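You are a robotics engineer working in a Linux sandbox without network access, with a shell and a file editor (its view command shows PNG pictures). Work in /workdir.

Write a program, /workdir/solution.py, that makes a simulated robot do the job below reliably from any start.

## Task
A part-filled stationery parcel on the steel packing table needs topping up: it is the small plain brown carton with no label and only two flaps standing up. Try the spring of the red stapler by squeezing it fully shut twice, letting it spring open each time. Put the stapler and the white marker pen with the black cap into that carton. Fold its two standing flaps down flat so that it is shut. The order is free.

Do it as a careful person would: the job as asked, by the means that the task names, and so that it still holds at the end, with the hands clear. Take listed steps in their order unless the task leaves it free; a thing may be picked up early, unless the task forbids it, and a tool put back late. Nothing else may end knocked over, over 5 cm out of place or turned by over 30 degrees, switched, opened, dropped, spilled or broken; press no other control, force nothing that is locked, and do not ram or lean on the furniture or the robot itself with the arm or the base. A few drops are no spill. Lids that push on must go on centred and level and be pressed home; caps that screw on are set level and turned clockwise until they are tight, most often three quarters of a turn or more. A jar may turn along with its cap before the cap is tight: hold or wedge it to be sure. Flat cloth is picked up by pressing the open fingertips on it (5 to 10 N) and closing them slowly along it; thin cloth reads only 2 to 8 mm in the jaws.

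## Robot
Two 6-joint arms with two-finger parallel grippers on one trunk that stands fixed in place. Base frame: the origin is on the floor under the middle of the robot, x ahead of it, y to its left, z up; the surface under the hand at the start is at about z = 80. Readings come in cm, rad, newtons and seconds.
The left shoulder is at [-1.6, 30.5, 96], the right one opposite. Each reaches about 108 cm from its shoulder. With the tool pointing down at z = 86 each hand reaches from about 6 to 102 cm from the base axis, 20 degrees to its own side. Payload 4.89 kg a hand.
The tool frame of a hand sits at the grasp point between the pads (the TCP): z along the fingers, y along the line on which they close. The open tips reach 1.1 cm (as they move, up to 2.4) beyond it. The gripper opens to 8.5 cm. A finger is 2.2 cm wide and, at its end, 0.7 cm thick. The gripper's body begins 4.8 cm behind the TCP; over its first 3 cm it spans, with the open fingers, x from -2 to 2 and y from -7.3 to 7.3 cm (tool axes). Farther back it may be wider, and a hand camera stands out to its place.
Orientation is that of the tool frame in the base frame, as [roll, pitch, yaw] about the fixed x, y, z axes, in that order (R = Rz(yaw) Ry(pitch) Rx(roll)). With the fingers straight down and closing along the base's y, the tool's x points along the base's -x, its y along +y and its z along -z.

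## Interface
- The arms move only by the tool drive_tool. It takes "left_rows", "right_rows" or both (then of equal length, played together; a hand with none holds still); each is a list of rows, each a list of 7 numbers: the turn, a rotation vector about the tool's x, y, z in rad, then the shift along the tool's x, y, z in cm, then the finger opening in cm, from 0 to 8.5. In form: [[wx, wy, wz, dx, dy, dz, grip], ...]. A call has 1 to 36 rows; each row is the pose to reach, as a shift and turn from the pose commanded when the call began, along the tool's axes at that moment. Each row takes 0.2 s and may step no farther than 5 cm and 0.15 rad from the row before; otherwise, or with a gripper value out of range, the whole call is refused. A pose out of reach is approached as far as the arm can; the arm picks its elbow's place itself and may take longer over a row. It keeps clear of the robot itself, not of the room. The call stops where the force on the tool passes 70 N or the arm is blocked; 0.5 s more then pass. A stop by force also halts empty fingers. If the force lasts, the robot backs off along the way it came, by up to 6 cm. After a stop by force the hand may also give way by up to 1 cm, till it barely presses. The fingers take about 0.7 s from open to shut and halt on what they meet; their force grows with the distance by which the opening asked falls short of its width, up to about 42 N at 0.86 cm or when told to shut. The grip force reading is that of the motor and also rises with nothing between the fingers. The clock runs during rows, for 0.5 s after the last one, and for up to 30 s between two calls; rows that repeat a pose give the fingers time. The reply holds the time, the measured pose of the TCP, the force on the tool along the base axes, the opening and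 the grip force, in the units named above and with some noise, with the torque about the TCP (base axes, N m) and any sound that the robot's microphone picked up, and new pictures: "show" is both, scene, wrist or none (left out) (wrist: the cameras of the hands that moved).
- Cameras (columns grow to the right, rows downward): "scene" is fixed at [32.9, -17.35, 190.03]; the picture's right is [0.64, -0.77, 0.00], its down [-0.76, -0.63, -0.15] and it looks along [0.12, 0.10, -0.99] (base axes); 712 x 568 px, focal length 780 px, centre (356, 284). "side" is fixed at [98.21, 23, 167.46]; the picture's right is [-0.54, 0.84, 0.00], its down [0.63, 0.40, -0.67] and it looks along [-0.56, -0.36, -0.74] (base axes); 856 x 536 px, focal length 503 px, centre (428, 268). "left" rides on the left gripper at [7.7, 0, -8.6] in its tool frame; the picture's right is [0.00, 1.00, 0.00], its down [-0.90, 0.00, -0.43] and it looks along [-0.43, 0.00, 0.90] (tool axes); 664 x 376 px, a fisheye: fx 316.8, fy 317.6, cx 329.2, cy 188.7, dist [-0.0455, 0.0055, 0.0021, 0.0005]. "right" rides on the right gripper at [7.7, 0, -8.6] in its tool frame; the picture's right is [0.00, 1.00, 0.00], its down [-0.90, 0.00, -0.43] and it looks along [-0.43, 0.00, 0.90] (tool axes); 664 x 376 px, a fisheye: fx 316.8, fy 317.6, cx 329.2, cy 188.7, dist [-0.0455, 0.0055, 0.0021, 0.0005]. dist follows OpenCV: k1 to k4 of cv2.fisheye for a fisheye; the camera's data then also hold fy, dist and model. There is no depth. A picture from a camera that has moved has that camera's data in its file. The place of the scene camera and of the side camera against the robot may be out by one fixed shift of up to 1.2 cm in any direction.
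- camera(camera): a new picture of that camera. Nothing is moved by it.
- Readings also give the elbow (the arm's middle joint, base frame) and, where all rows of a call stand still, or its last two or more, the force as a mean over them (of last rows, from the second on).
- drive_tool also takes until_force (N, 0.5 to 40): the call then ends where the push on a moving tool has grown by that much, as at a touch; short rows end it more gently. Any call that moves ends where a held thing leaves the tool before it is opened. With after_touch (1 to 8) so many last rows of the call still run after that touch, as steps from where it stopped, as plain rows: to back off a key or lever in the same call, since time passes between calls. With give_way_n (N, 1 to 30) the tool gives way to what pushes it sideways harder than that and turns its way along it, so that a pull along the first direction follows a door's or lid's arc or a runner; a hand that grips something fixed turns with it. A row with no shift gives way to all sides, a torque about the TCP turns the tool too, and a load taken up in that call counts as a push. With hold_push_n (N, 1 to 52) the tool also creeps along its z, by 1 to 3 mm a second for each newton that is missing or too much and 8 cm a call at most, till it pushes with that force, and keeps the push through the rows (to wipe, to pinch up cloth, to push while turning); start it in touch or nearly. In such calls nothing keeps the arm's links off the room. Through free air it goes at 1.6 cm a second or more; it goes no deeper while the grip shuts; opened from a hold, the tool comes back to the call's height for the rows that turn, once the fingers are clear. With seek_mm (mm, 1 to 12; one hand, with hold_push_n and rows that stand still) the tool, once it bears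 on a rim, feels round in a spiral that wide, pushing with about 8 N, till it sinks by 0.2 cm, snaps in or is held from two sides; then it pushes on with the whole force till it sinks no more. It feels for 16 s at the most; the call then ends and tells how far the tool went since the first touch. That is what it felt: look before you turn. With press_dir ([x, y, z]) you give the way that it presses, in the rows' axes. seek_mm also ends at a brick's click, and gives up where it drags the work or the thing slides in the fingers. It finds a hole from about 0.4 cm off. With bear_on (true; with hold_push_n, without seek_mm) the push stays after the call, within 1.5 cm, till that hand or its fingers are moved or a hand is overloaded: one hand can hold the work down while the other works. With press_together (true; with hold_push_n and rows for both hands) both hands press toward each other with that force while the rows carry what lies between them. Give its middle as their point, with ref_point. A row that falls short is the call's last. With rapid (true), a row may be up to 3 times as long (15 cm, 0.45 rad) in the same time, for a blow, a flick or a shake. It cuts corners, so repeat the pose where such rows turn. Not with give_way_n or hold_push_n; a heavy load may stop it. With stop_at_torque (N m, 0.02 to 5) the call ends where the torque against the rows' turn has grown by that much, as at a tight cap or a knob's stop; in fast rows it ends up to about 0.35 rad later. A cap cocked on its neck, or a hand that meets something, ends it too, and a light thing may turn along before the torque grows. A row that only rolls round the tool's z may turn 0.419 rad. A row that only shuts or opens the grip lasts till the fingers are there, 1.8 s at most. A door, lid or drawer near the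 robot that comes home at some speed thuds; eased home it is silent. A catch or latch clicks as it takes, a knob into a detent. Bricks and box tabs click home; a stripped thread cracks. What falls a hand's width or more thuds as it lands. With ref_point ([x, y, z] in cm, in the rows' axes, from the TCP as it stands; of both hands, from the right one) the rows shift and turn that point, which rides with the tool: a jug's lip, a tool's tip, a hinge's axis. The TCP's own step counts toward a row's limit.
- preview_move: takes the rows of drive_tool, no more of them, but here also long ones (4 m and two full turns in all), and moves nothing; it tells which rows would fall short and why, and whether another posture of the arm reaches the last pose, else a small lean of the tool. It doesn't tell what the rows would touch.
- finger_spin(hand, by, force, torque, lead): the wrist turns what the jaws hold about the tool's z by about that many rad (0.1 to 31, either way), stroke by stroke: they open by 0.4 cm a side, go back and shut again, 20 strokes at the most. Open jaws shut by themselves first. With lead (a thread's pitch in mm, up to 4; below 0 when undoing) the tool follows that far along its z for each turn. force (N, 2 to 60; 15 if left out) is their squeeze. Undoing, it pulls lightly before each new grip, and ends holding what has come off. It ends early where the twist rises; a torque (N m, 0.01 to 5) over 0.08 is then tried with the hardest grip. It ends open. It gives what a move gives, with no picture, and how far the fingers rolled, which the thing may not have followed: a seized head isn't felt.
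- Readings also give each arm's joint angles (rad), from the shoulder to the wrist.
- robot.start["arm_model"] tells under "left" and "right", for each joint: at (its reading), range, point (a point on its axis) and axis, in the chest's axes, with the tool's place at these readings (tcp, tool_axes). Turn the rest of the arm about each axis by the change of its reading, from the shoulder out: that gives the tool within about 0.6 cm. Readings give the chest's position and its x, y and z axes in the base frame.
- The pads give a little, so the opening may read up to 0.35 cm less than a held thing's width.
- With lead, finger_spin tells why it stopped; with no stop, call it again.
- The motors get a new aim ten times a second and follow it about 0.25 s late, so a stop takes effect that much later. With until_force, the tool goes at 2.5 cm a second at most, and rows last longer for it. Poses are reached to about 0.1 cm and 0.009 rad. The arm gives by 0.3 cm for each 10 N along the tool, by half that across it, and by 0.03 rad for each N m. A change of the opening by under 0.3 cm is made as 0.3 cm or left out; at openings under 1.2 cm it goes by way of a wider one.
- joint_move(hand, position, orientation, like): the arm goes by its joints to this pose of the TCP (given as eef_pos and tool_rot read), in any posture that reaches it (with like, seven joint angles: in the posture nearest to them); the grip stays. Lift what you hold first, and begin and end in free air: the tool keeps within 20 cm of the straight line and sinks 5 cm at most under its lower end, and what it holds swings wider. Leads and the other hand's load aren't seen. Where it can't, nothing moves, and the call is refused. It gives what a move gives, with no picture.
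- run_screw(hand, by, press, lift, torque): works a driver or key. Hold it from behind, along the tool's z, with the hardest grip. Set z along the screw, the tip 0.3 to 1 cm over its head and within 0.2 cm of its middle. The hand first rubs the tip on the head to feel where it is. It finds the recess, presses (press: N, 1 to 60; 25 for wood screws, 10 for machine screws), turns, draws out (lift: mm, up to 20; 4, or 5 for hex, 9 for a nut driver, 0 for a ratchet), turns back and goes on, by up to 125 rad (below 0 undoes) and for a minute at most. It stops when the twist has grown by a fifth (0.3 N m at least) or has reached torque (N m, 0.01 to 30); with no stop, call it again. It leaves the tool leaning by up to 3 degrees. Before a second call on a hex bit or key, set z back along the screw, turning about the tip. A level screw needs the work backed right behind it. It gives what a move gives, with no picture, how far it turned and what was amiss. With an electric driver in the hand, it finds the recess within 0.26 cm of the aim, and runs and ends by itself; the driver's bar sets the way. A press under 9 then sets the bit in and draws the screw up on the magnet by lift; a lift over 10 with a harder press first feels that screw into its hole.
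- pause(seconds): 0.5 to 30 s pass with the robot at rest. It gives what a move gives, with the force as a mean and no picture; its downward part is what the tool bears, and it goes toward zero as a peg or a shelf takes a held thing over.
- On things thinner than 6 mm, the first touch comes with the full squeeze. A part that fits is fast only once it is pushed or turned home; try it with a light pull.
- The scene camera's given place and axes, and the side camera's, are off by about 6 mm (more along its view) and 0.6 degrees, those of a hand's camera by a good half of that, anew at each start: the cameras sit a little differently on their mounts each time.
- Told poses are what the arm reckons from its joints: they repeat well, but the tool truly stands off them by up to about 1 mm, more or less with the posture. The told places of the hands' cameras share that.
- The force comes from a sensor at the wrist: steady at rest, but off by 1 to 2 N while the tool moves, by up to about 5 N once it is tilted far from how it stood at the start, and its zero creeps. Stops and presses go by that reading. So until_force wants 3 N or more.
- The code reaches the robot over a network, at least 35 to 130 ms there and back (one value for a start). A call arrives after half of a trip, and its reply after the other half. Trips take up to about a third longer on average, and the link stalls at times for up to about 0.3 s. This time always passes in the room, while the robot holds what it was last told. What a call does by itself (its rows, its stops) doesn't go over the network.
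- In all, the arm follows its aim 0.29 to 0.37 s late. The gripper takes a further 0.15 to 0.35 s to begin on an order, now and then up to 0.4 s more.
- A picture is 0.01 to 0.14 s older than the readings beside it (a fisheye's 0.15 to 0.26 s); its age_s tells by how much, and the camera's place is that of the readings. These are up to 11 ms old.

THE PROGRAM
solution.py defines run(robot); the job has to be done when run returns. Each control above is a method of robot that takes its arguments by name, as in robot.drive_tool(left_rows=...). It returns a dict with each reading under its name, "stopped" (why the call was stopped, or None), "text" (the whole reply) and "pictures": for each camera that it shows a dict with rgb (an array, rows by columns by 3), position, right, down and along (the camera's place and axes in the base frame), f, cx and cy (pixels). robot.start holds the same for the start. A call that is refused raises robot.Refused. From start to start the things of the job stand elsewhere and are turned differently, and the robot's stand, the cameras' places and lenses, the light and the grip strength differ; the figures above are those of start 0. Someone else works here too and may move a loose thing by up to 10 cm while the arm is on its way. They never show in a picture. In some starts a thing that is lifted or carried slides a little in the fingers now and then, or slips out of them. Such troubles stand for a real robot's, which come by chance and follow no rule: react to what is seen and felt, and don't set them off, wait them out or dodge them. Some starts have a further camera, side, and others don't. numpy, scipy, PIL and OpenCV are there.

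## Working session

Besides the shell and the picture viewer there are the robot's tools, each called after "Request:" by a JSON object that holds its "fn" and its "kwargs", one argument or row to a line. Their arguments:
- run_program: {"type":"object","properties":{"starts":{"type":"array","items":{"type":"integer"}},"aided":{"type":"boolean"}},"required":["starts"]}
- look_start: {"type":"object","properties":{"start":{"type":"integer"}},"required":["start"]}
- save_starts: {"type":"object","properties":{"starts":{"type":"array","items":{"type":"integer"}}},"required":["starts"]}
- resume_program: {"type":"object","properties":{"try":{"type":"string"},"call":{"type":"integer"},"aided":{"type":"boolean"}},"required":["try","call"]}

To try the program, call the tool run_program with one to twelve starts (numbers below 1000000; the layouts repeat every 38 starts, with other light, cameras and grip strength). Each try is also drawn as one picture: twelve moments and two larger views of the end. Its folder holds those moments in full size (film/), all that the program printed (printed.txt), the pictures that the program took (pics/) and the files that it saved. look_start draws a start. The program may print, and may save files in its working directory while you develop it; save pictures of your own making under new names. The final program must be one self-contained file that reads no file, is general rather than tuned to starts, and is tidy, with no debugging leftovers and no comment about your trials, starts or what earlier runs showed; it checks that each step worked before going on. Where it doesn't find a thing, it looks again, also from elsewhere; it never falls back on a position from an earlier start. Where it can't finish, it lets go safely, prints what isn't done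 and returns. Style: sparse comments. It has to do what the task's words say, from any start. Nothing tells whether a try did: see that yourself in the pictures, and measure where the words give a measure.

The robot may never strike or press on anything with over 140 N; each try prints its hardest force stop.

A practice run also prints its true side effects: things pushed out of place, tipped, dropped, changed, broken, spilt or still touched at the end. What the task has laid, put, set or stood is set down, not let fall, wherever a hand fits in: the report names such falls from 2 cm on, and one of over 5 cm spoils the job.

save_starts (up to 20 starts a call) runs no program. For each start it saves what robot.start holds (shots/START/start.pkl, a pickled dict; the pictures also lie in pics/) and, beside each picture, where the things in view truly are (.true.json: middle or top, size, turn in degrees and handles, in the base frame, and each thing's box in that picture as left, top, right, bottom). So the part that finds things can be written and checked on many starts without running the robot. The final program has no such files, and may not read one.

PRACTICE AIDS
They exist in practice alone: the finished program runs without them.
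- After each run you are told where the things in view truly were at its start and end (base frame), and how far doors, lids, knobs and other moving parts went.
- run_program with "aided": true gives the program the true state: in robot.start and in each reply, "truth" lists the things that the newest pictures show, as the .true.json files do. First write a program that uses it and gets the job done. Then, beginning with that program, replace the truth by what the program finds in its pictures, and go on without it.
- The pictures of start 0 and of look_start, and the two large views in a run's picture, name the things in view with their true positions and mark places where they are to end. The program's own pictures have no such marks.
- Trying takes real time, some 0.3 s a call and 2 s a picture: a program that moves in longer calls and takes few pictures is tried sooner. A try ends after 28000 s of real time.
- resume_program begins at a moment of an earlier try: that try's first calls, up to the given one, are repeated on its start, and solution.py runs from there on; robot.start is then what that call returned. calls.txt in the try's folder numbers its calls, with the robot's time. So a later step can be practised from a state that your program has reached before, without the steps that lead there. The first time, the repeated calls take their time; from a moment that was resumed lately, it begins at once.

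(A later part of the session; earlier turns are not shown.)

View /workdir/v/scene0.png

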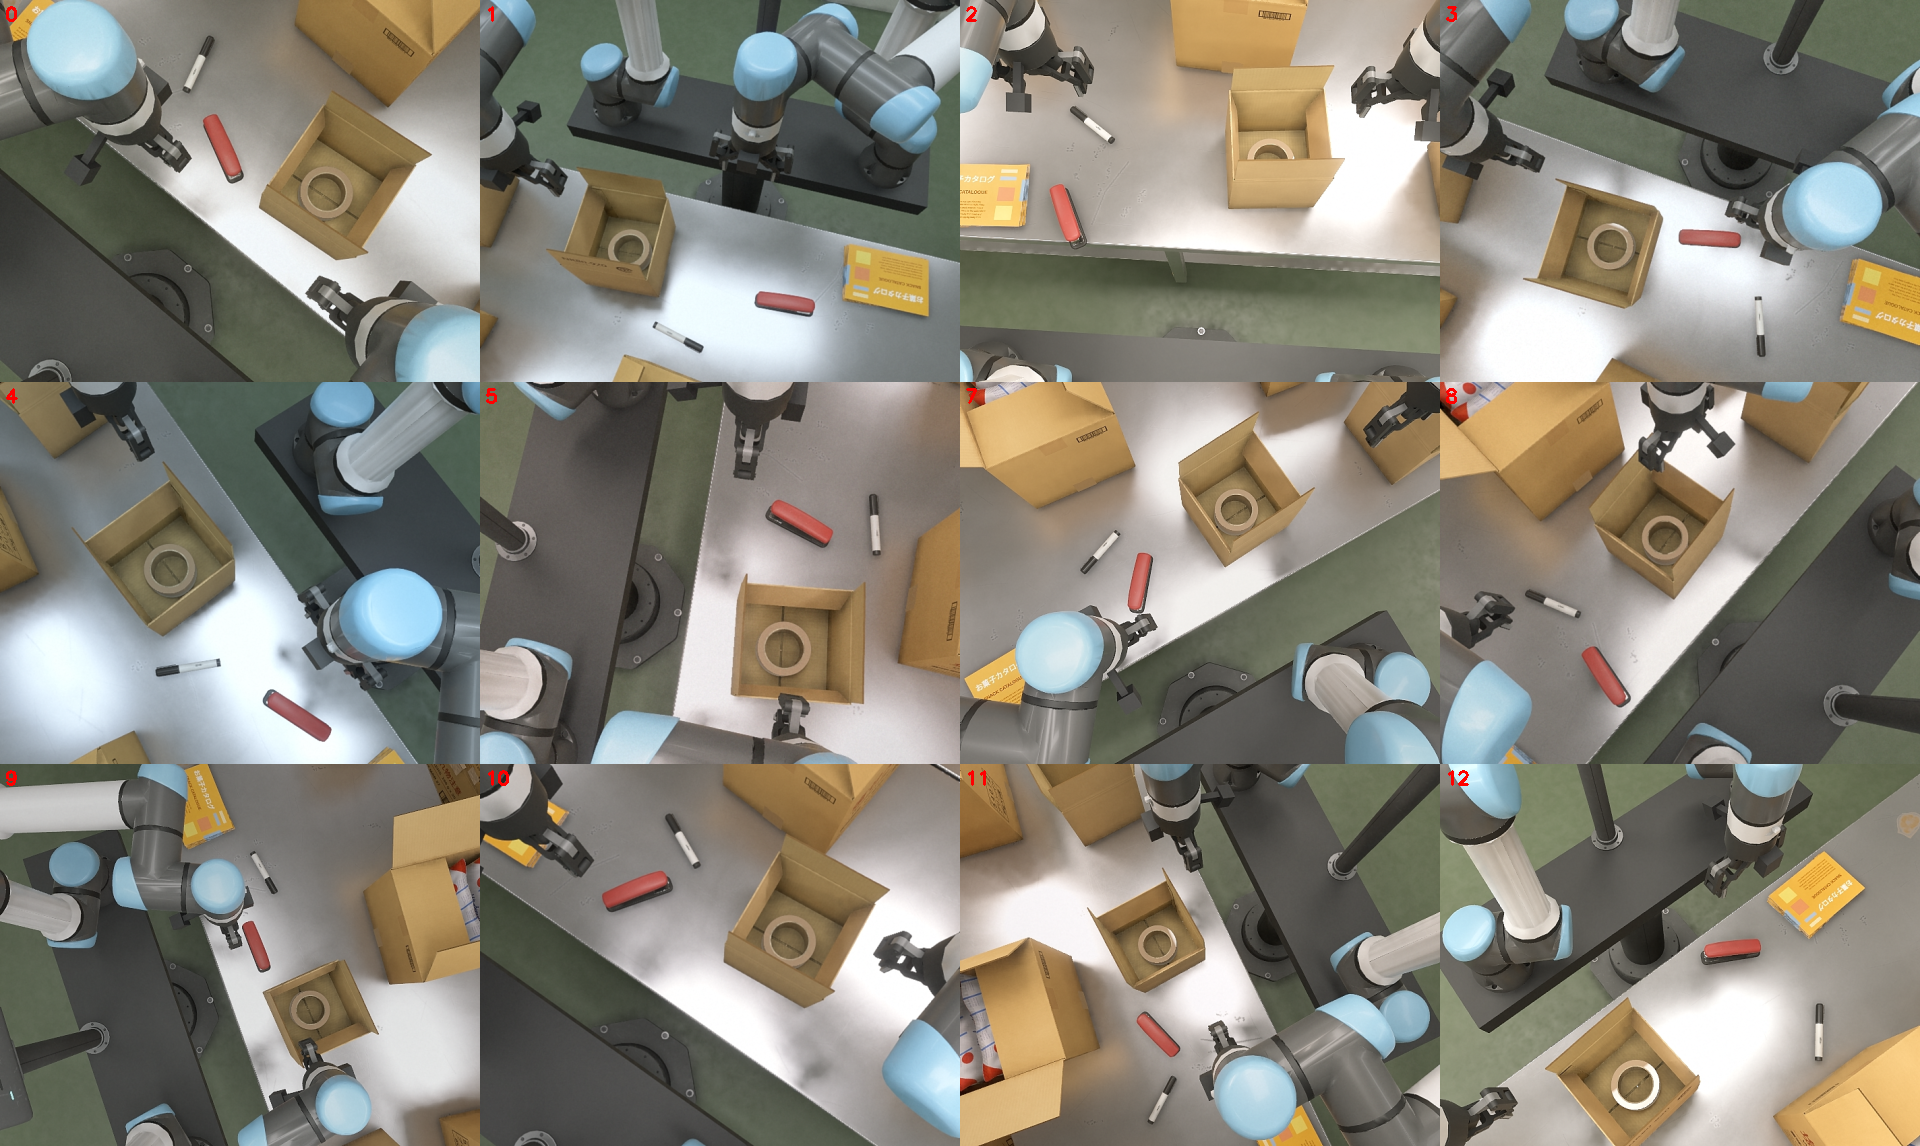

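View /workdir/v/scene1.png

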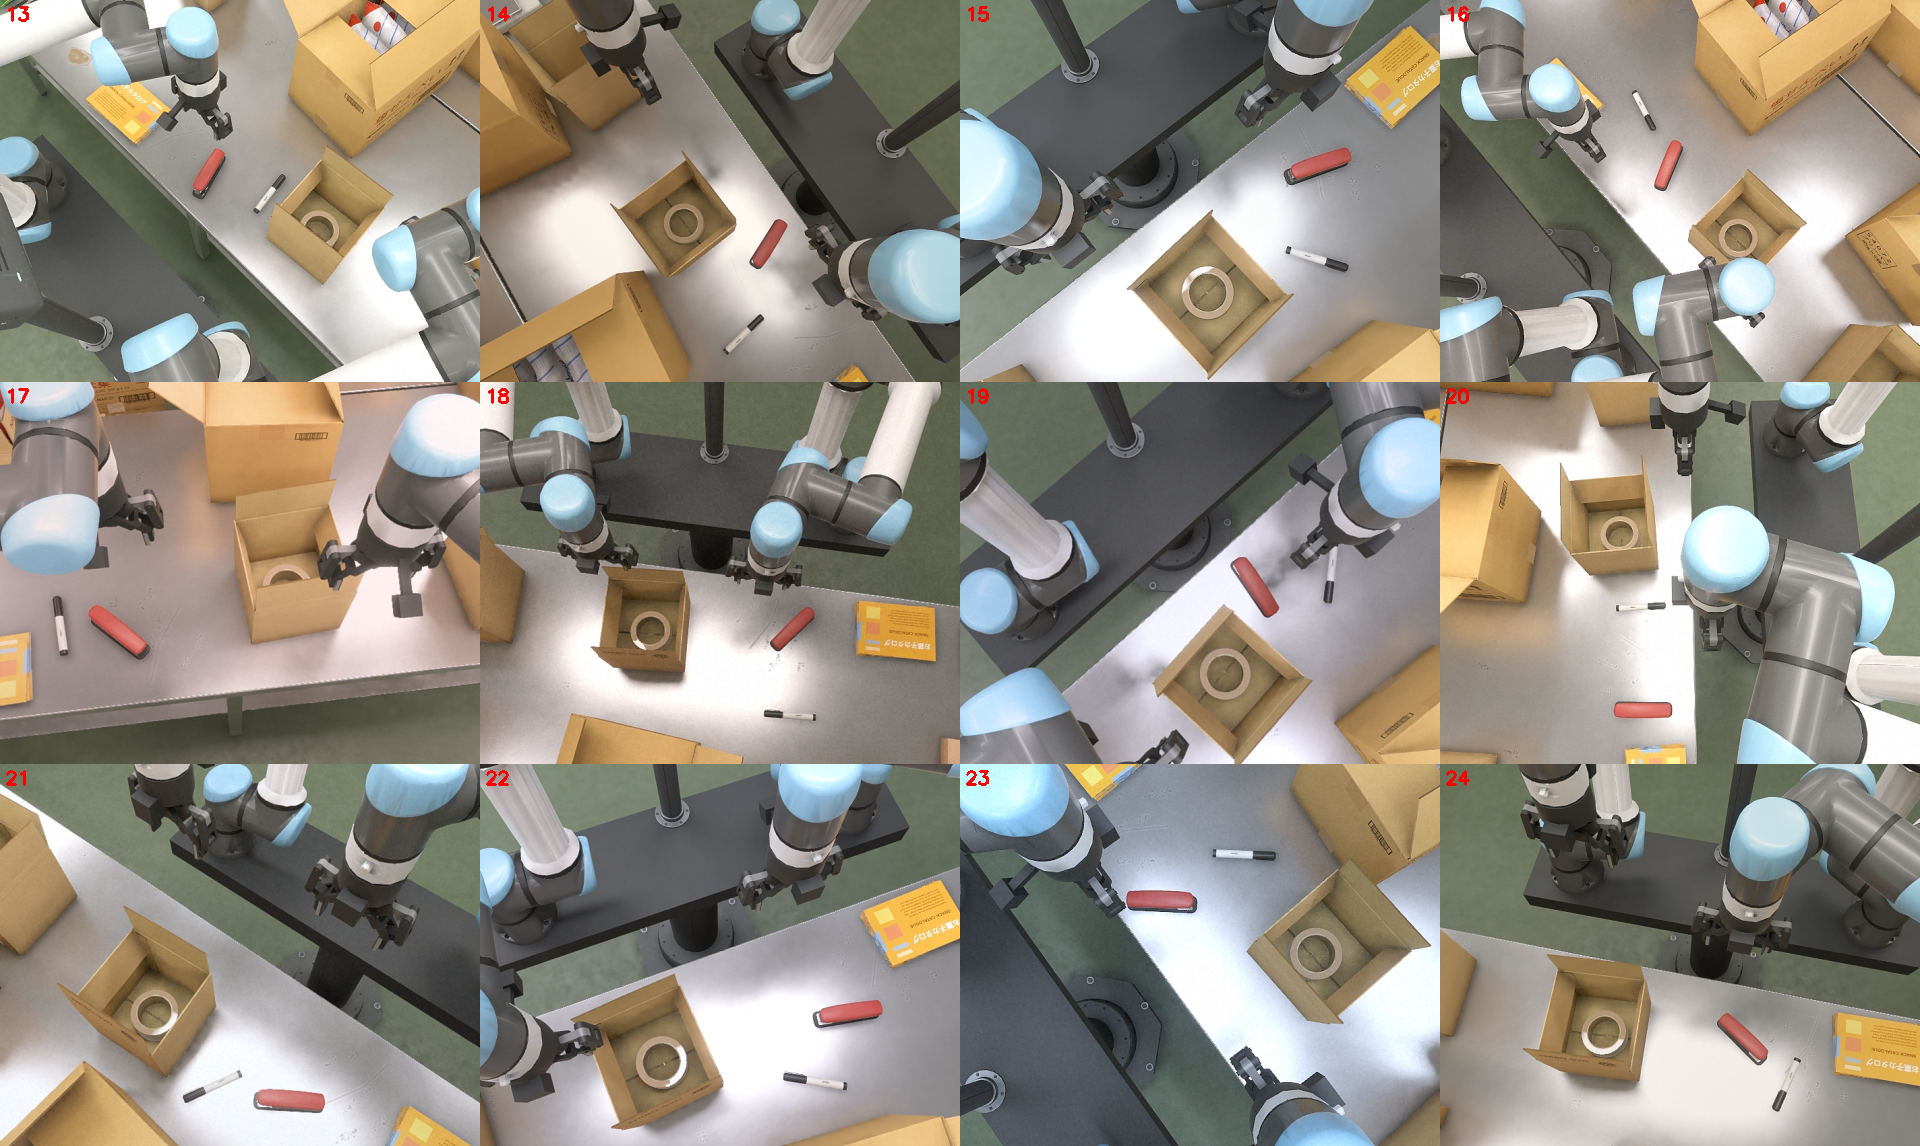

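View /workdir/v/scene2.png

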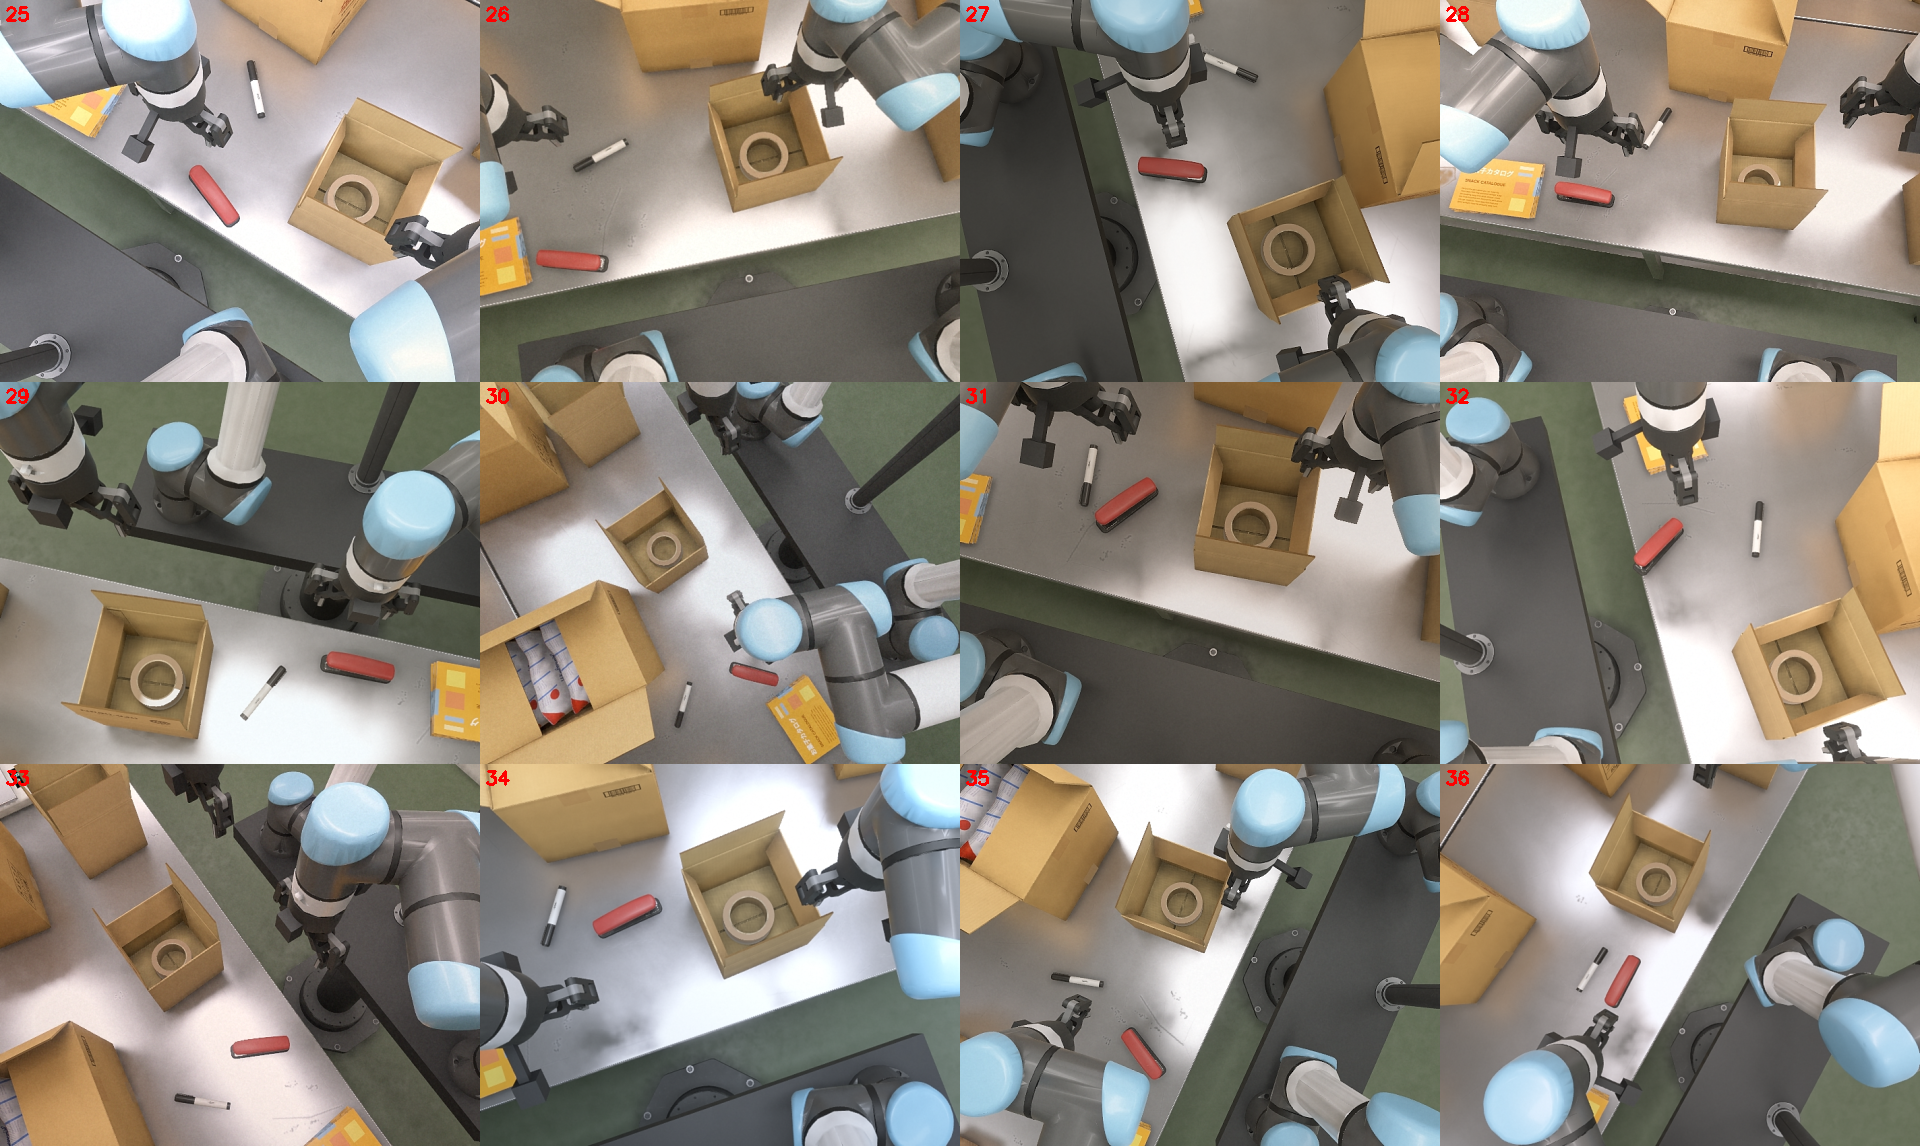

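```bash
cd /workdir; cat > tab.py <<'E'
import pickle,json,glob,os
import numpy as np
def truth(s):
    T={}
    for f in glob.glob(f'shots/{s}/pics/*.true.json'):
        for t in json.load(open(f))['things']: T[t['name']]=t
    return T
if __name__=='__main__':
  names=set()
  for s in sorted(int(x) for x in os.listdir('shots')):
    if not os.path.exists(f'shots/{s}/start.pkl'): continue
    d=pickle.load(open(f'shots/{s}/start.pkl','rb'))
    T=truth(s); names|=set(T)
    c=T['plain parcel carton']; cc=np.array((c.get('centre') or c.get('top'))[:2])
    st=T['stapler'];p=T['marker pen']
    r=lambda v:np.round(v,1).tolist()
    print(s,len(d['pictures']),'C',r(cc),c['yaw'],'S',r(st['centre'][:2]),st['yaw'],r(st['centre'][:2]-cc),'P',r(p['centre'][:2]),p['yaw'],r(p['centre'][:2]-cc),'cam',r(d['pictures']['scene']['position']),int(d['pictures']['scene']['f']))
  print(names)
E
python3 tab.py
```

```text
0 4 C [55.7, -19.5] -86.0 S [50.2, 3.0] 63.0 [-5.5, 22.5] P [61.7, 19.2] 16.0 [6.0, 38.7] cam [32.9, -17.4, 190.0] 780
1 4 C [50.7, -21.1] -86.0 S [53.5, 20.6] -86.0 [2.8, 41.7] P [67.8, -3.2] 79.0 [17.1, 17.9] cam [74.4, 8.2, 187.1] 602
2 4 C [55.7, -14.6] -86.0 S [41.2, 30.2] 27.0 [-14.5, 44.8] P [64.6, 27.8] 54.0 [8.9, 42.4] cam [13.2, -1.8, 191.2] 744
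3 4 C [50.7, -22.7] -86.0 S [41.0, -1.7] -74.0 [-9.7, 21.0] P [56.2, 16.0] 23.0 [5.5, 38.7] cam [47.0, -5.9, 191.1] 673
4 4 C [50.7, -36.9] -86.0 S [45.7, 2.3] 113.0 [-5.0, 39.2] P [58.7, -18.2] -25.0 [8.0, 18.7] cam [52.0, -9.9, 191.4] 771
5 4 C [50.7, -14.6] -86.0 S [51.0, 12.5] -20.0 [0.3, 27.1] P [67.5, 15.3] 99.0 [16.8, 29.9] cam [38.7, -23.6, 190.9] 780
7 4 C [55.7, -34.5] -86.0 S [52.0, -5.4] -38.0 [-3.7, 29.1] P [64.1, -0.2] 111.0 [8.4, 34.3] cam [33.4, -12.4, 190.8] 654
8 4 C [45.7, -1.9] -86.0 S [35.0, 29.9] -13.0 [-10.7, 31.8] P [55.6, 26.0] 19.0 [9.9, 27.9] cam [22.4, 19.8, 189.6] 699
9 4 C [50.7, -12.6] -86.0 S [42.9, 8.9] 91.0 [-7.8, 21.5] P [52.0, 28.2] -80.0 [1.3, 40.8] cam [33.8, -1.6, 229.6] 780
10 4 C [54.5, -17.9] -86.0 S [46.0, 14.4] 145.0 [-8.5, 32.3] P [61.2, 13.4] 64.0 [6.7, 31.3] cam [28.9, -18.3, 188.2] 765
11 4 C [50.7, -0.4] -86.0 S [60.8, 22.0] 110.0 [10.1, 22.4] P [66.8, 38.5] -143.0 [16.1, 38.9] cam [47.6, 22.6, 191.5] 576
12 4 C [50.7, -33.5] -86.0 S [39.3, 4.1] 61.0 [-11.4, 37.6] P [67.5, 7.7] 135.0 [16.8, 41.2] cam [63.6, -32.0, 192.4] 694
13 4 C [50.7, -21.9] -86.0 S [42.0, 11.3] 19.0 [-8.7, 33.2] P [50.2, -4.8] 9.0 [-0.5, 17.1] cam [6.8, -34.0, 218.9] 780
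14 4 C [53.6, -12.9] -86.0 S [37.5, 4.1] -157.0 [-16.1, 17.0] P [56.2, 20.1] -171.0 [2.6, 33.0] cam [50.1, 1.3, 190.6] 582
15 4 C [50.7, -9.8] -86.0 S [44.7, 26.6] 71.0 [-6.0, 36.4] P [60.1, 13.0] 34.0 [9.4, 22.8] cam [48.4, -11.4, 190.1] 745
16 4 C [55.7, -38.6] -86.0 S [55.5, -9.8] -153.0 [-0.2, 28.8] P [61.2, 8.1] -104.0 [5.5, 46.7] cam [30.4, -41.3, 228.1] 780
17 4 C [55.7, -0.5] -86.0 S [50.8, 36.2] -134.0 [-4.9, 36.7] P [54.3, 48.8] 9.0 [-1.4, 49.3] cam [11.1, 15.5, 189.6] 780
18 4 C [50.7, -8.7] -86.0 S [44.1, 29.2] -39.0 [-6.6, 37.9] P [66.9, 30.7] -86.0 [16.2, 39.4] cam [76.6, 12.6, 224.4] 780
19 4 C [46.0, -18.9] -84.0 S [36.7, -1.4] -9.0 [-9.3, 17.5] P [45.8, 13.3] -50.0 [-0.2, 32.2] cam [37.2, -16.3, 191.1] 735
20 4 C [55.7, -9.3] -86.0 S [49.1, 37.1] 179.0 [-6.6, 46.4] P [50.0, 10.4] -177.0 [-5.7, 19.7] cam [37.6, 29.9, 192.8] 615
21 4 C [58.1, -22.9] -86.0 S [55.4, 11.7] 123.0 [-2.7, 34.6] P [62.5, -3.4] -29.0 [4.4, 19.5] cam [73.6, 12.4, 186.2] 693
22 4 C [50.7, -22.0] -86.0 S [54.7, 19.6] 79.0 [4.0, 41.6] P [65.4, 7.2] -119.0 [14.7, 29.2] cam [63.9, -13.6, 190.0] 733
23 4 C [63.5, -17.9] -86.0 S [44.8, 10.1] 141.0 [-18.7, 28.0] P [65.1, 8.0] -39.0 [1.6, 25.9] cam [39.7, -13.5, 191.9] 780
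24 4 C [50.7, -21.3] -86.0 S [44.9, 11.7] -125.0 [-5.8, 33.0] P [53.3, 23.6] -17.0 [2.6, 44.9] cam [68.0, 0.6, 189.9] 650
25 4 C [50.7, -35.7] -86.0 S [36.7, -10.6] -111.0 [-14.0, 25.1] P [62.5, -5.3] 43.0 [11.8, 30.4] cam [22.2, -26.8, 188.4] 749
26 4 C [45.7, -4.4] -86.0 S [31.5, 40.7] 73.0 [-14.2, 45.1] P [54.1, 31.3] 109.0 [8.4, 35.7] cam [18.9, 11.7, 196.5] 780
27 4 C [53.7, -12.9] -86.0 S [35.1, 10.1] 156.0 [-18.6, 23.0] P [53.3, 29.0] -40.0 [-0.4, 41.9] cam [36.3, -8.2, 194.9] 780
28 4 C [50.7, -18.8] -86.0 S [41.5, 24.3] -89.0 [-9.2, 43.1] P [64.0, 9.6] -19.0 [13.3, 28.4] cam [10.8, -5.6, 186.3] 633
29 4 C [50.7, -35.3] -86.0 S [38.6, 4.1] 92.0 [-12.1, 39.4] P [47.8, -13.8] 153.0 [-2.9, 21.5] cam [64.9, -14.3, 190.7] 780
30 4 C [53.3, -17.9] -86.0 S [49.6, 28.7] 134.0 [-3.7, 46.6] P [72.5, 25.4] 43.0 [19.2, 43.3] cam [49.5, 10.1, 193.6] 535
31 4 C [45.7, -0.1] -86.0 S [44.6, 26.1] -37.0 [-1.1, 26.2] P [49.1, 36.0] -172.0 [3.4, 36.1] cam [17.4, 2.0, 189.3] 780
32 4 C [55.6, -22.9] -86.0 S [35.9, 12.9] 35.0 [-19.7, 35.8] P [59.2, 11.4] 68.0 [3.6, 34.3] cam [30.1, -29.2, 192.8] 779
33 4 C [55.7, -23.9] -86.0 S [48.9, 7.8] 154.0 [-6.8, 31.7] P [67.7, 10.8] -42.0 [12.0, 34.7] cam [61.7, 18.3, 184.8] 597
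34 4 C [50.7, -28.5] -86.0 S [59.5, -4.5] 96.0 [8.8, 24.0] P [65.0, 10.7] 148.0 [14.3, 39.2] cam [29.5, -16.6, 189.6] 763
35 4 C [50.7, 2.2] -86.0 S [43.4, 41.0] -26.0 [-7.3, 38.8] P [67.3, 31.4] 16.0 [16.6, 29.2] cam [36.2, 18.5, 192.7] 637
36 4 C [50.7, -37.5] -86.0 S [45.8, -10.6] -87.0 [-4.9, 26.9] P [54.5, -9.3] -92.0 [3.8, 28.2] cam [31.6, -16.2, 190.7] 602
37 4 C [50.7, 4.2] -86.0 S [56.5, 50.9] 147.0 [5.8, 46.7] P [68.1, 36.7] -114.0 [17.4, 32.5] cam [73.3, 28.5, 191.5] 582
38 4 C [55.7, -19.5] -86.0 S [50.2, 3.0] 63.0 [-5.5, 22.5] P [61.7, 19.2] 16.0 [6.0, 38.7] cam [38.7, -10.4, 191.0] 622
{'long parcel carton back flap', 'plain parcel carton left flap', 'plain parcel carton', 'long parcel carton right flap', 'half packed parcel carton left flap', 'plain parcel carton right flap', 'brown tape roll', 'rice cracker bag', 'long parcel carton front flap', 'plain parcel carton back flap', 'long parcel carton left flap', 'plain parcel carton front flap', 'marker pen', 'custard puff case front flap', 'stapler arm', 'rice cracker case right flap', 'rice cracker case front flap', 'stapler'}
```

```bash
cd /workdir; mkdir -p dev; cat > dev/base.py <<'E'
import numpy as np, cv2, pickle
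from scipy.spatial.transform import Rotation as Rot
np.set_printoptions(precision=2, suppress=True, linewidth=160)
def Rz(a): return Rot.from_euler('z',a).as_matrix()
def rv(v): return Rot.from_rotvec(v).as_matrix()
DOWN=np.diag([-1.,1,-1])
def unit(v): v=np.asarray(v,float); return v/np.linalg.norm(v)
def frame(x,z):
    z=unit(z); y=unit(np.cross(z,x)); return np.column_stack([np.cross(y,z),y,z])
class B:
    def __init__(s,robot):
        s.r=robot; s.last=robot.start; s.grip={h:min(8.5,max(0,robot.start[h+'_finger_gap'])) for h in('left','right')}; s.T={}; s.upd(robot.start); s.n=0; s.log=[]
    def upd(s,r):
        s.last=r
        for t in (r.get('truth') or []): s.T[t['name']]=t
        return r
    def pose(s,h):
        return np.array(s.last[h+'_eef_pos']),Rot.from_euler('xyz',s.last[h+'_tool_rot']).as_matrix()
    def F(s,h): return np.array(s.last[h+'_contact_force'])
    def go(s,h,p=None,R=None,g=None,step=4.0,astep=0.12,hold=0,**kw):
        p0,R0=s.pose(h)
        p=p0 if p is None else np.asarray(p,float); R=R0 if R is None else R
        if g is not None: s.grip[h]=g
        w=Rot.from_matrix(R0.T@R).as_rotvec(); d=R0.T@(p-p0)
        n=int(max(1,np.ceil(np.linalg.norm(d)/step),np.ceil(np.linalg.norm(w)/astep)))
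        if n+hold>36:
            s.go(h,(p+p0)/2,R0@rv(w/2),None,step,astep,**kw)
            if s.last['stopped']: return s.last
            return s.go(h,p,R,None,step,astep,hold,**kw)
        rows=[[*(w*k/n),*(d*k/n),s.grip[h]] for k in range(1,n+1)]
        rows+= [rows[-1]]*hold
        r=s.upd(s.r.drive_tool(**{h+'_rows':[[float(x) for x in q] for q in rows]},**kw))
        e=np.linalg.norm(s.pose(h)[0]-p)
        if r['stopped'] or e>0.5: print('  go',h,'stopped:',r['stopped'],'err %.2f'%e, s.pose(h)[0])
        return r
    def cam(s,c,tag=None):
        r=s.r.camera(camera=c); 
        for t in (r.get('truth') or []): s.T[t['name']]=t
        p=dict(r['pictures'][c]); p['truth']=r.get('truth'); p['tag']=tag; p['cam']=c
        p['read']={k:v for k,v in s.last.items() if k not in('pictures','truth','text')}
        s.log.append(p); return p
    def save(s): pickle.dump(s.log,open('log.pkl','wb'))
E
cat > dev/e1.py <<'E'
def run(robot):
    b=B(robot)
    print(robot.camera(camera='left').keys())
    a=b.T['stapler arm']; st=b.T['stapler']
    hp=np.array(a['handles'][0]); c=np.array(st['centre']); nose=unit((hp-c)*[1,1,0])
    x=nose if nose[0]<0 else -nose
    R=frame(x,[0,0,-1])
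    for z in (105,95,90):
        b.go('left',[c[0],c[1],z],R,hold=2); b.cam('left','st%d'%z)
    b.cam('side'); b.cam('scene')
    b.go('left',[hp[0],hp[1],91],R,g=0,hold=4); b.cam('left')
    r=b.go('left',[hp[0],hp[1],85],R,until_force=3,step=0.3)
    print(r['text'])
    for k in range(14):
        r=b.upd(robot.drive_tool(left_rows=[[0,0,0,0,0,0.25,0]]*3))
        b.cam('side')
        print(k,b.pose('left')[0],b.F('left'),r['left_torque'],b.T['stapler arm']['now'],r['stopped'],r['text'].splitlines()[-1])
        if b.F('left')[2]>45 or r['stopped']: break
    b.go('left',[hp[0],hp[1],95],R); b.cam('side'); print(b.T['stapler arm'])
    b.go('left',[hp[0],hp[1]+5,120],DOWN)
    f=b.T['plain parcel carton front flap']; pv=np.array(f['pivot']); ax=unit(f['axis']); n=np.cross(ax,[0,0,1])
    print(pv,ax,n)
    R=frame(-n,[0,0,-1])
    b.go('right',[pv[0]-5,pv[1],118],R,g=0)
    def tip(deg,r=7.0):
        t=np.radians(deg); u=np.array([0,0,1])*np.cos(t)+n*np.sin(t); out=-n*np.cos(t)+np.array([0,0,1])*np.sin(t)
        return pv+u*r+out*0.2 + np.array([0,0,2.4]) - n*1.1*(1 if deg<90 else -1)*min(1,abs(90-deg)/10)
    b.go('right',tip(-15),R)
    cur=-15
    for tgt in (30,60,90,100,110,120,130):
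        for d in np.arange(cur+10,tgt+0.1,10).tolist()+[tgt]:
            b.go('right',tip(d),R,step=0.8)
        b.go('right',tip(tgt),R,hold=3)
        b.cam('side'); held=b.T['plain parcel carton front flap']['now']; F=b.F('right')
        if tgt>=60:
            p=b.pose('right')[0]
            b.go('right',[p[0]-(6 if tgt<=60 else 0),p[1],112],R,step=1.5,hold=3); b.cam('side'); a1=b.T['plain parcel carton front flap']['now']
            robot.pause(seconds=20); b.cam('side'); a2=b.T['plain parcel carton front flap']['now']
            print(tgt,'held',held,F,'free',a1,a2, b.T['plain parcel carton'])
            cur=a2-15
            q=tip(cur); b.go('right',[q[0],q[1],112],R);b.go('right',q,R,step=1)
        else:
            print(tgt,'held',held,F); cur=tgt
    b.go('right',[pv[0],pv[1],125],R); b.cam('right')
    b.save()
E
cat dev/base.py dev/e1.py > solution.py
```

```text
(no output)
```

Request:
{"fn": "run_program", "kwargs": {
  "starts": [0],
  "aided": true
}}

```text
start 0: the program ran to its end; ended at 251 s after 129 calls; force stops 7, the hardest at 105 N; side effects: none; picture: runs/003_start0/film.png
truly, at the start (base frame, cm): stapler arm middle [50.3, 3.1, 84.1], turned to -0.0 degrees (shut 0.0, open 9.0); stapler middle [50.2, 3.0, 81.6], turned 63.0 degrees; plain parcel carton top [55.7, -19.5, 80.6], turned -86.0 degrees; marker pen middle [61.7, 19.2, 80.9], turned 16.0 degrees; plain parcel carton front flap middle [46.2, -20.2, 104.8], turned to 1.7 degrees (shut 90.0, open -10.0); plain parcel carton back flap middle [65.0, -18.8, 104.8], turned to 3.4 degrees (shut 90.0, open -10.0); plain parcel carton left flap middle [55.0, -11.0, 95.6], turned to 168.0 degrees (shut 90.0, open -10.0); plain parcel carton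 right flap middle [56.4, -28.0, 95.6], turned to 168.0 degrees (shut 90.0, open -10.0); long parcel carton left flap middle [53.2, -57.9, 104.9], turned to 1.4 degrees (shut 90.0, open -10.0)
truly, at the end (base frame, cm): stapler arm middle [50.4, 3.1, 84.1], turned to -0.0 degrees (shut 0.0, open 9.0); stapler middle [50.3, 3.0, 81.6], turned 63.0 degrees; marker pen middle [61.7, 19.2, 80.9], turned 16.0 degrees; plain parcel carton front flap middle [51.3, -19.8, 99.7], turned to 92.6 degrees (shut 90.0, open -10.0); plain parcel carton back flap middle [65.3, -18.7, 104.8], turned to 3.4 degrees (shut 90.0, open -10.0); plain parcel carton left flap middle [55.3, -10.8, 95.5], turned to 170.0 degrees (shut 90.0, open -10.0); plain parcel carton right flap middle [56.7, -28.2, 95.5], turned to 170.0 degrees (shut 90.0, open -10.0); plain parcel carton middle [56.0, -19.5, 90.1], turned -86.0 degrees; rice cracker case front flap middle [88.0, -5.6, 106.8], turned to 97.2 degrees (shut 90.0, open -10.0); brown tape roll middle [56.0, -19.5, 83.1], turned -90.0 degrees; long parcel carton left flap middle [53.2, -57.9, 104.9], turned to 1.4 degrees (shut 90.0, open -10.0)
truly, parts that move: stapler arm turns from 0 (shut) to 9 (open) degrees: -0 at the start, -0 to 9 on the way, -0 at the end; plain parcel carton front flap turns from 90 (shut) to -10 (open) degrees: 1.7 at the start, 1.7 to 93.4 on the way, 92.6 at the end; plain parcel carton back flap turns from 90 (shut) to -10 (open) degrees: 3.4 at the start, 3.4 to 3.4 on the way, 3.4 at the end; plain parcel carton left flap turns from 90 (shut) to -10 (open) degrees: 168 at the start, 168 to 170 on the way, 170 at the end; plain parcel carton right flap turns from 90 (shut) to -10 (open) degrees: 168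 at the start, 168 to 170 on the way, 170 at the end; long parcel carton left flap turns from 90 (shut) to -10 (open) degrees: 1.4 at the start, 1.4 to 1.4 on the way, 1.4 at the end; rice cracker case front flap turns from 90 (shut) to -10 (open) degrees: 97.2 at the start, 97.2 to 97.2 on the way, 97.2 at the end
one err 1.64 [ 53.86 -19.57 101.99]
  go right stopped: stopped in row 3 (right hand): the force on the tool passed its limit at 80 N (the readings are from after the stop); the commanded pose is now the measured one err 1.96 [ 54.06 -19.59 102.04]
  go right stopped: None err 1.90 [ 54.03 -19.57 101.98]
  go right stopped: None err 2.12 [ 53.8  -19.58 109.89]
110 held 93.0 [ 1.2 -2.4 45.4] free 92.8 92.8 {'name': 'plain parcel carton', 'centre': [56.0, -19.4, 90.1], 'size': [19.4, 19.6, 20.2], 'yaw': -86.0, 'tilt': 0, 'foot_top_z': [80.0, 100.1]}
  go right stopped: None err 0.53 [ 53.78 -19.54 102.06]
  go right stopped: None err 1.63 [ 53.84 -19.54 101.98]
  go right stopped: stopped in row 3 (right hand): the force on the tool passed its limit at 87 N (the readings are from after the stop); the commanded pose is now the measured one err 2.87 [ 54.   -19.55 102.03]
  go right stopped: None err 3.04 [ 53.93 -19.56 101.95]
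  go right stopped: stopped in row 2 (right hand): the force on the tool passed its limit at 105 N (the readings are from after the stop); the commanded pose is now the measured one err 3.01 [ 53.91 -19.56 101.93]
120 held 93.3 [ 8.3  1.5 50.6] free 92.8 92.8 {'name': 'plain parcel carton', 'centre': [56.1, -19.4, 90.1], 'size': [19.4, 19.6, 20.2], 'yaw': -86.0, 'tilt': 0, 'foot_top_z': [80.0, 100.1]}
  go right stopped: None err 0.55 [ 53.72 -19.59 102.07]
  go right stopped: None err 1.64 [ 53.79 -19.56 101.99]
  go right stopped: stopped in row 3 (right hand): the force on the tool passed its limit at 79 N (the readings are from after the stop); the commanded pose is now the measured one err 2.88 [ 54.   -19.56 102.04]
  go right stopped: stopped in row 6 (right hand): the force on the tool passed its limit at 83 N (the readings are from after the stop); the commanded pose is now the measured one err 4.05 [ 53.9  -19.61 102.07]
  go right stopped: stopped in row 6 (right hand): the force on the tool passed its limit at 79 N (the readings are from after the stop); the commanded pose is now the measured one err 4.30 [ 53.86 -19.64 102.09]
  go right stopped: stopped in row 4 (right hand): the force on the tool passed its limit at 87 N (the readings are from after the stop); the commanded pose is now the measured one err 4.31 [ 53.86 -19.66 102.1 ]
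130 held 92.8 [-2.8  1.1  5.4] free 92.6 92.6 {'name': 'plain parcel carton', 'centre': [56.0, -19.5, 90.1], 'size': [19.4, 19.6, 20.2], 'yaw': -86.0, 'tilt': 0, 'foot_top_z': [80.0, 100.1]}
```

```bash
cd /workdir; ls runs/003_start0 runs/003_start0/*/ | head -70; cat runs/003_start0/printed.txt | cut -c1-260
```

```text
runs/003_start0:
calls.txt
film
film.png
log.pkl
pics
printed.txt
solution.py

runs/003_start0/film/:
00_0s.png
01_7s.png
02_17s.png
03_28s.png
04_41s.png
05_54s.png
06_85s.png
07_115s.png
08_149s.png
09_184s.png
10_221s.png
11_251s.png

runs/003_start0/pics/:
000_left.json
000_left.png
000_right.json
000_right.png
000_scene.json
000_scene.png
000_side.json
000_side.png
001_left.json
001_left.png
003_left.json
003_left.png
006_left.json
006_left.png
008_left.json
008_left.png
009_side.json
009_side.png
010_scene.json
010_scene.png
012_left.json
012_left.png
016_side.json
016_side.png
018_side.json
018_side.png
020_side.json
020_side.png
023_side.json
023_side.png
025_side.json
025_side.png
027_side.json
027_side.png
029_side.json
029_side.png
032_side.json
032_side.png
034_side.json
034_side.png
036_side.json
036_side.png
038_side.json
038_side.png
041_side.json
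041_side.png
dict_keys(['stopped', 'text', 'taken', 'truth', 'pictures'])
  go left stopped: stopped in row 12 (left hand): the force on the tool changed by as much as was asked; the commanded pose now lies on the row's line, as far along as the tool got err 3.17 [48.38 -0.58 88.17]
t: 11.9
left_eef_pos: [48.38, -0.58, 88.17]
left_tool_rot: [3.136, -0.004, -2.035]
left_contact_force: [0.4, -0.1, 0.8]
left_torque: [0.06, 0.0, -0.01]
left_finger_gap: 0.0
left_gripper_force: 32.9
left_joint angles: [0.562, 0.403, 0.0, 1.784, 2.183, 1.567, 1.669]
left_elbow: [19.68, 32.5, 135.08]
right_eef_pos: [36.42, -30.36, 130.6]
right_tool_rot: [-3.141, 0.0, 3.142]
right_contact_force: [-0.6, 0.0, -0.3]
right_torque: [0.0, -0.09, 0.0]
right_finger_gap: 8.53
right_gripper_force: 0.1
right_joint angles: [-0.058, -0.353, 0.0, 1.419, 1.066, 1.571, -0.058]
right_elbow: [-8.59, -40.41, 135.91]
left joints allow a turn about the tool's z of: [4.712, -1.396]
chest position: [0.01, -0.01, 95.99]
chest axes: [[1.0, 0.0, 0.0], [0.0, 1.0, 0.0], [0.0, 0.0, 1.0]]
stopped in row 12 (left hand): the force on the tool changed by as much as was asked; the commanded pose now lies on the row's line, as far along as the tool got
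0 [48.39 -0.62 87.95] [-0.5 -1.6  2.2] [0.06, 0.01, 0.0] 2.2 None chest axes: [[1.0, 0.0, 0.0001], [0.0, 1.0, 0.0], [-0.0001, 0.0, 1.0]]
1 [48.36 -0.64 87.74] [-0.7 -1.4  3. ] [0.01, -0.03, 0.0] 3.5 None chest axes: [[1.0, 0.0, 0.0001], [0.0, 1.0, 0.0], [-0.0001, 0.0, 1.0]]
2 [48.34 -0.67 87.57] [-0.9 -1.9  3.7] [0.04, -0.03, 0.0] 4.6 None chest axes: [[1.0, 0.0, 0.0001], [0.0, 1.0, 0.0], [-0.0001, 0.0, 1.0]]
3 [48.4  -0.67 87.33] [-1.6 -2.1  5.1] [0.01, -0.02, 0.01] 6.2 None chest axes: [[1.0, 0.0, 0.0001], [0.0, 1.0, 0.0001], [-0.0001, -0.0001, 1.0]]
4 [48.38 -0.69 87.15] [-0.8 -3.8  5.2] [0.08, 0.03, 0.01] 7.3 None chest axes: [[1.0, 0.0, 0.0001], [0.0, 1.0, 0.0001], [-0.0001, -0.0001, 1.0]]
5 [48.36 -0.69 86.93] [-1.3 -3.8  5.4] [0.04, 0.07, 0.01] 8.8 None heard: thud
6 [48.36 -0.68 86.88] [-2.2 -3.2  9.8] [0.07, 0.07, 0.02] 9.0 None chest axes: [[1.0, 0.0, 0.0002], [0.0, 1.0, 0.0001], [-0.0002, -0.0001, 1.0]]
7 [48.38 -0.67 86.85] [-1.3 -0.7 15. ] [0.19, 0.05, 0.02] 9.0 None chest axes: [[1.0, 0.0, 0.0003], [0.0, 1.0, 0.0], [-0.0003, 0.0, 1.0]]
8 [48.39 -0.67 86.84] [-2.4  0.  20.1] [0.24, 0.03, 0.04] 9.0 None chest axes: [[1.0, 0.0, 0.0004], [0.0, 1.0, 0.0], [-0.0004, 0.0, 1.0]]
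9 [48.4  -0.68 86.83] [-3.5  0.6 26.7] [0.37, 0.05, 0.06] 9.0 None chest axes: [[1.0, 0.0, 0.0005], [0.0, 1.0, 0.0], [-0.0005, 0.0, 1.0]]
10 [48.41 -0.69 86.82] [-4.6  1.2 31.2] [0.4, 0.02, 0.08] 9.0 None chest axes: [[1.0, 0.0, 0.0006], [0.0, 1.0, 0.0], [-0.0006, 0.0, 1.0]]
11 [48.43 -0.7  86.81] [-6.   1.9 37.6] [0.52, 0.04, 0.09] 9.0 None chest axes: [[1.0, 0.0, 0.0008], [0.0, 1.0, -0.0001], [-0.0008, 0.0001, 1.0]]
12 [48.43 -0.74 86.83] [-6.8  2.5 42.7] [0.56, 0.03, 0.11] 9.0 None chest axes: [[1.0, 0.0, 0.0009], [0.0, 1.0, -0.0001], [-0.0009, 0.0001, 1.0]]
13 [48.44 -0.74 86.82] [-6.7  1.3 48.7] [0.59, -0.03, 0.12] 9.0 None chest axes: [[1.0, 0.0, 0.001], [0.0, 1.0, 0.0], [-0.001, 0.0, 1.0]]
  go left stopped: None err 2.12 [48.43 -0.37 92.89]
{'name': 'stapler arm', 'centre': [50.4, 3.1, 84.1], 'handles': [[48.5, -0.6, 85.6]], 'moves': 'turns', 'axis': [0.89, -0.45, 0.0], 'pivot': [53.0, 8.3, 82.4], 'now': -0.0, 'shut_open': [0.0, 9.0]}
[ 46.1 -20.2  99.9] [-0.08  1.    0.  ] [ 1.    0.08 -0.  ]
30 held 29.7 [-0.6 -0.1 -0.4]
60 held 59.6 [-0.2  0.2 -0.3] free 59.6 59.6 {'name': 'plain parcel carton', 'centre': [55.7, -19.5, 90.1], 'size': [19.4, 19.6, 20.2], 'yaw': -86.0, 'tilt': 0, 'foot_top_z': [80.0, 100.1]}
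90 held 89.3 [-0.6 -0.4 -0.2] free 89.3 89.3 {'name': 'plain parcel carton', 'centre': [55.7, -19.5, 90.1], 'size': [19.4, 19.6, 20.2], 'yaw': -86.0, 'tilt': 0, 'foot_top_z': [80.0, 100.1]}
  go right stopped: None err 0.78 [ 53.95 -19.53 102.05]
  go right stopped: None err 0.70 [ 54.02 -19.51 101.97]
  go right stopped: None err 1.87 [ 54.19 -19.6  110.14]
100 held 92.9 [-15.9  -1.1  43. ] free 92.8 92.8 {'name': 'plain parcel carton', 'centre': [56.0, -19.5, 90.1], 'size': [19.4, 19.6, 20.2], 'yaw': -86.0, 'tilt': 0, 'foot_top_z': [80.0, 100.1]}
  go right stopped: None err 0.52 [ 53.82 -19.57 102.06]
  go right stopped: None err 1.64 [ 53.86 -19.57 101.99]
  go right stopped: stopped in row 3 (right hand): the force on the tool passed its limit at 80 N (the readings are from after the stop); the commanded pose is now the measured one err 1.96 [ 54.06 -19.59 102.04]
  go right stopped: None err 1.90 [ 54.03 -19.57 101.98]
  go right stopped: None err 2.12 [ 53.8  -19.58 109.89]
110 held 93.0 [ 1.2 -2.4 45.4] free 92.8 92.8 {'name': 'plain parcel carton', 'centre': [56.0, -19.4, 90.1], 'size': [19.4, 19.6, 20.2], 'yaw': -86.0, 'tilt': 0, 'foot_top_z': [80.0, 100.1]}
  go right stopped: None err 0.53 [ 53.78 -19.54 102.06]
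  go right stopped: None err 1.63 [ 53.84 -19.54 101.98]
  go right stopped: stopped in row 3 (right hand): the force on the tool passed its limit at 87 N (the readings are from after the stop); the commanded pose is now the measured one err 2.87 [ 54.   -19.55 102.03]
  go right stopped: None err 3.04 [ 53.93 -19.56 101.95]
  go right stopped: stopped in row 2 (right hand): the force on the tool passed its limit at 105 N (the readings are from after the stop); the commanded pose is now the measured one err 3.01 [ 53.91 -19.56 101.93]
120 held 93.3 [ 8.3  1.5 50.6] free 92.8 92.8 {'name': 'plain parcel carton', 'centre': [56.1, -19.4, 90.1], 'size': [19.4, 19.6, 20.2], 'yaw': -86.0, 'tilt': 0, 'foot_top_z': [80.0, 100.1]}
  go right stopped: None err 0.55 [ 53.72 -19.59 102.07]
  go right stopped: None err 1.64 [ 53.79 -19.56 101.99]
  go right stopped: stopped in row 3 (right hand): the force on the tool passed its limit at 79 N (the readings are from after the stop); the commanded pose is now the measured one err 2.88 [ 54.   -19.56 102.04]
  go right stopped: stopped in row 6 (right hand): the force on the tool passed its limit at 83 N (the readings are from after the stop); the commanded pose is now the measured one err 4.05 [ 53.9  -19.61 102.07]
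  go right stopped: stopped in row 6 (right hand): the force on the tool passed its limit at 79 N (the readings are from after the stop); the commanded pose is now the measured one err 4.30 [ 53.86 -19.64 102.09]
  go right stopped: stopped in row 4 (right hand): the force on the tool passed its limit at 87 N (the readings are from after the stop); the commanded pose is now the measured one err 4.31 [ 53.86 -19.66 102.1 ]
130 held 92.8 [-2.8  1.1  5.4] free 92.6 92.6 {'name': 'plain parcel carton', 'centre': [56.0, -19.5, 90.1], 'size': [19.4, 19.6, 20.2], 'yaw': -86.0, 'tilt': 0, 'foot_top_z': [80.0, 100.1]}
```

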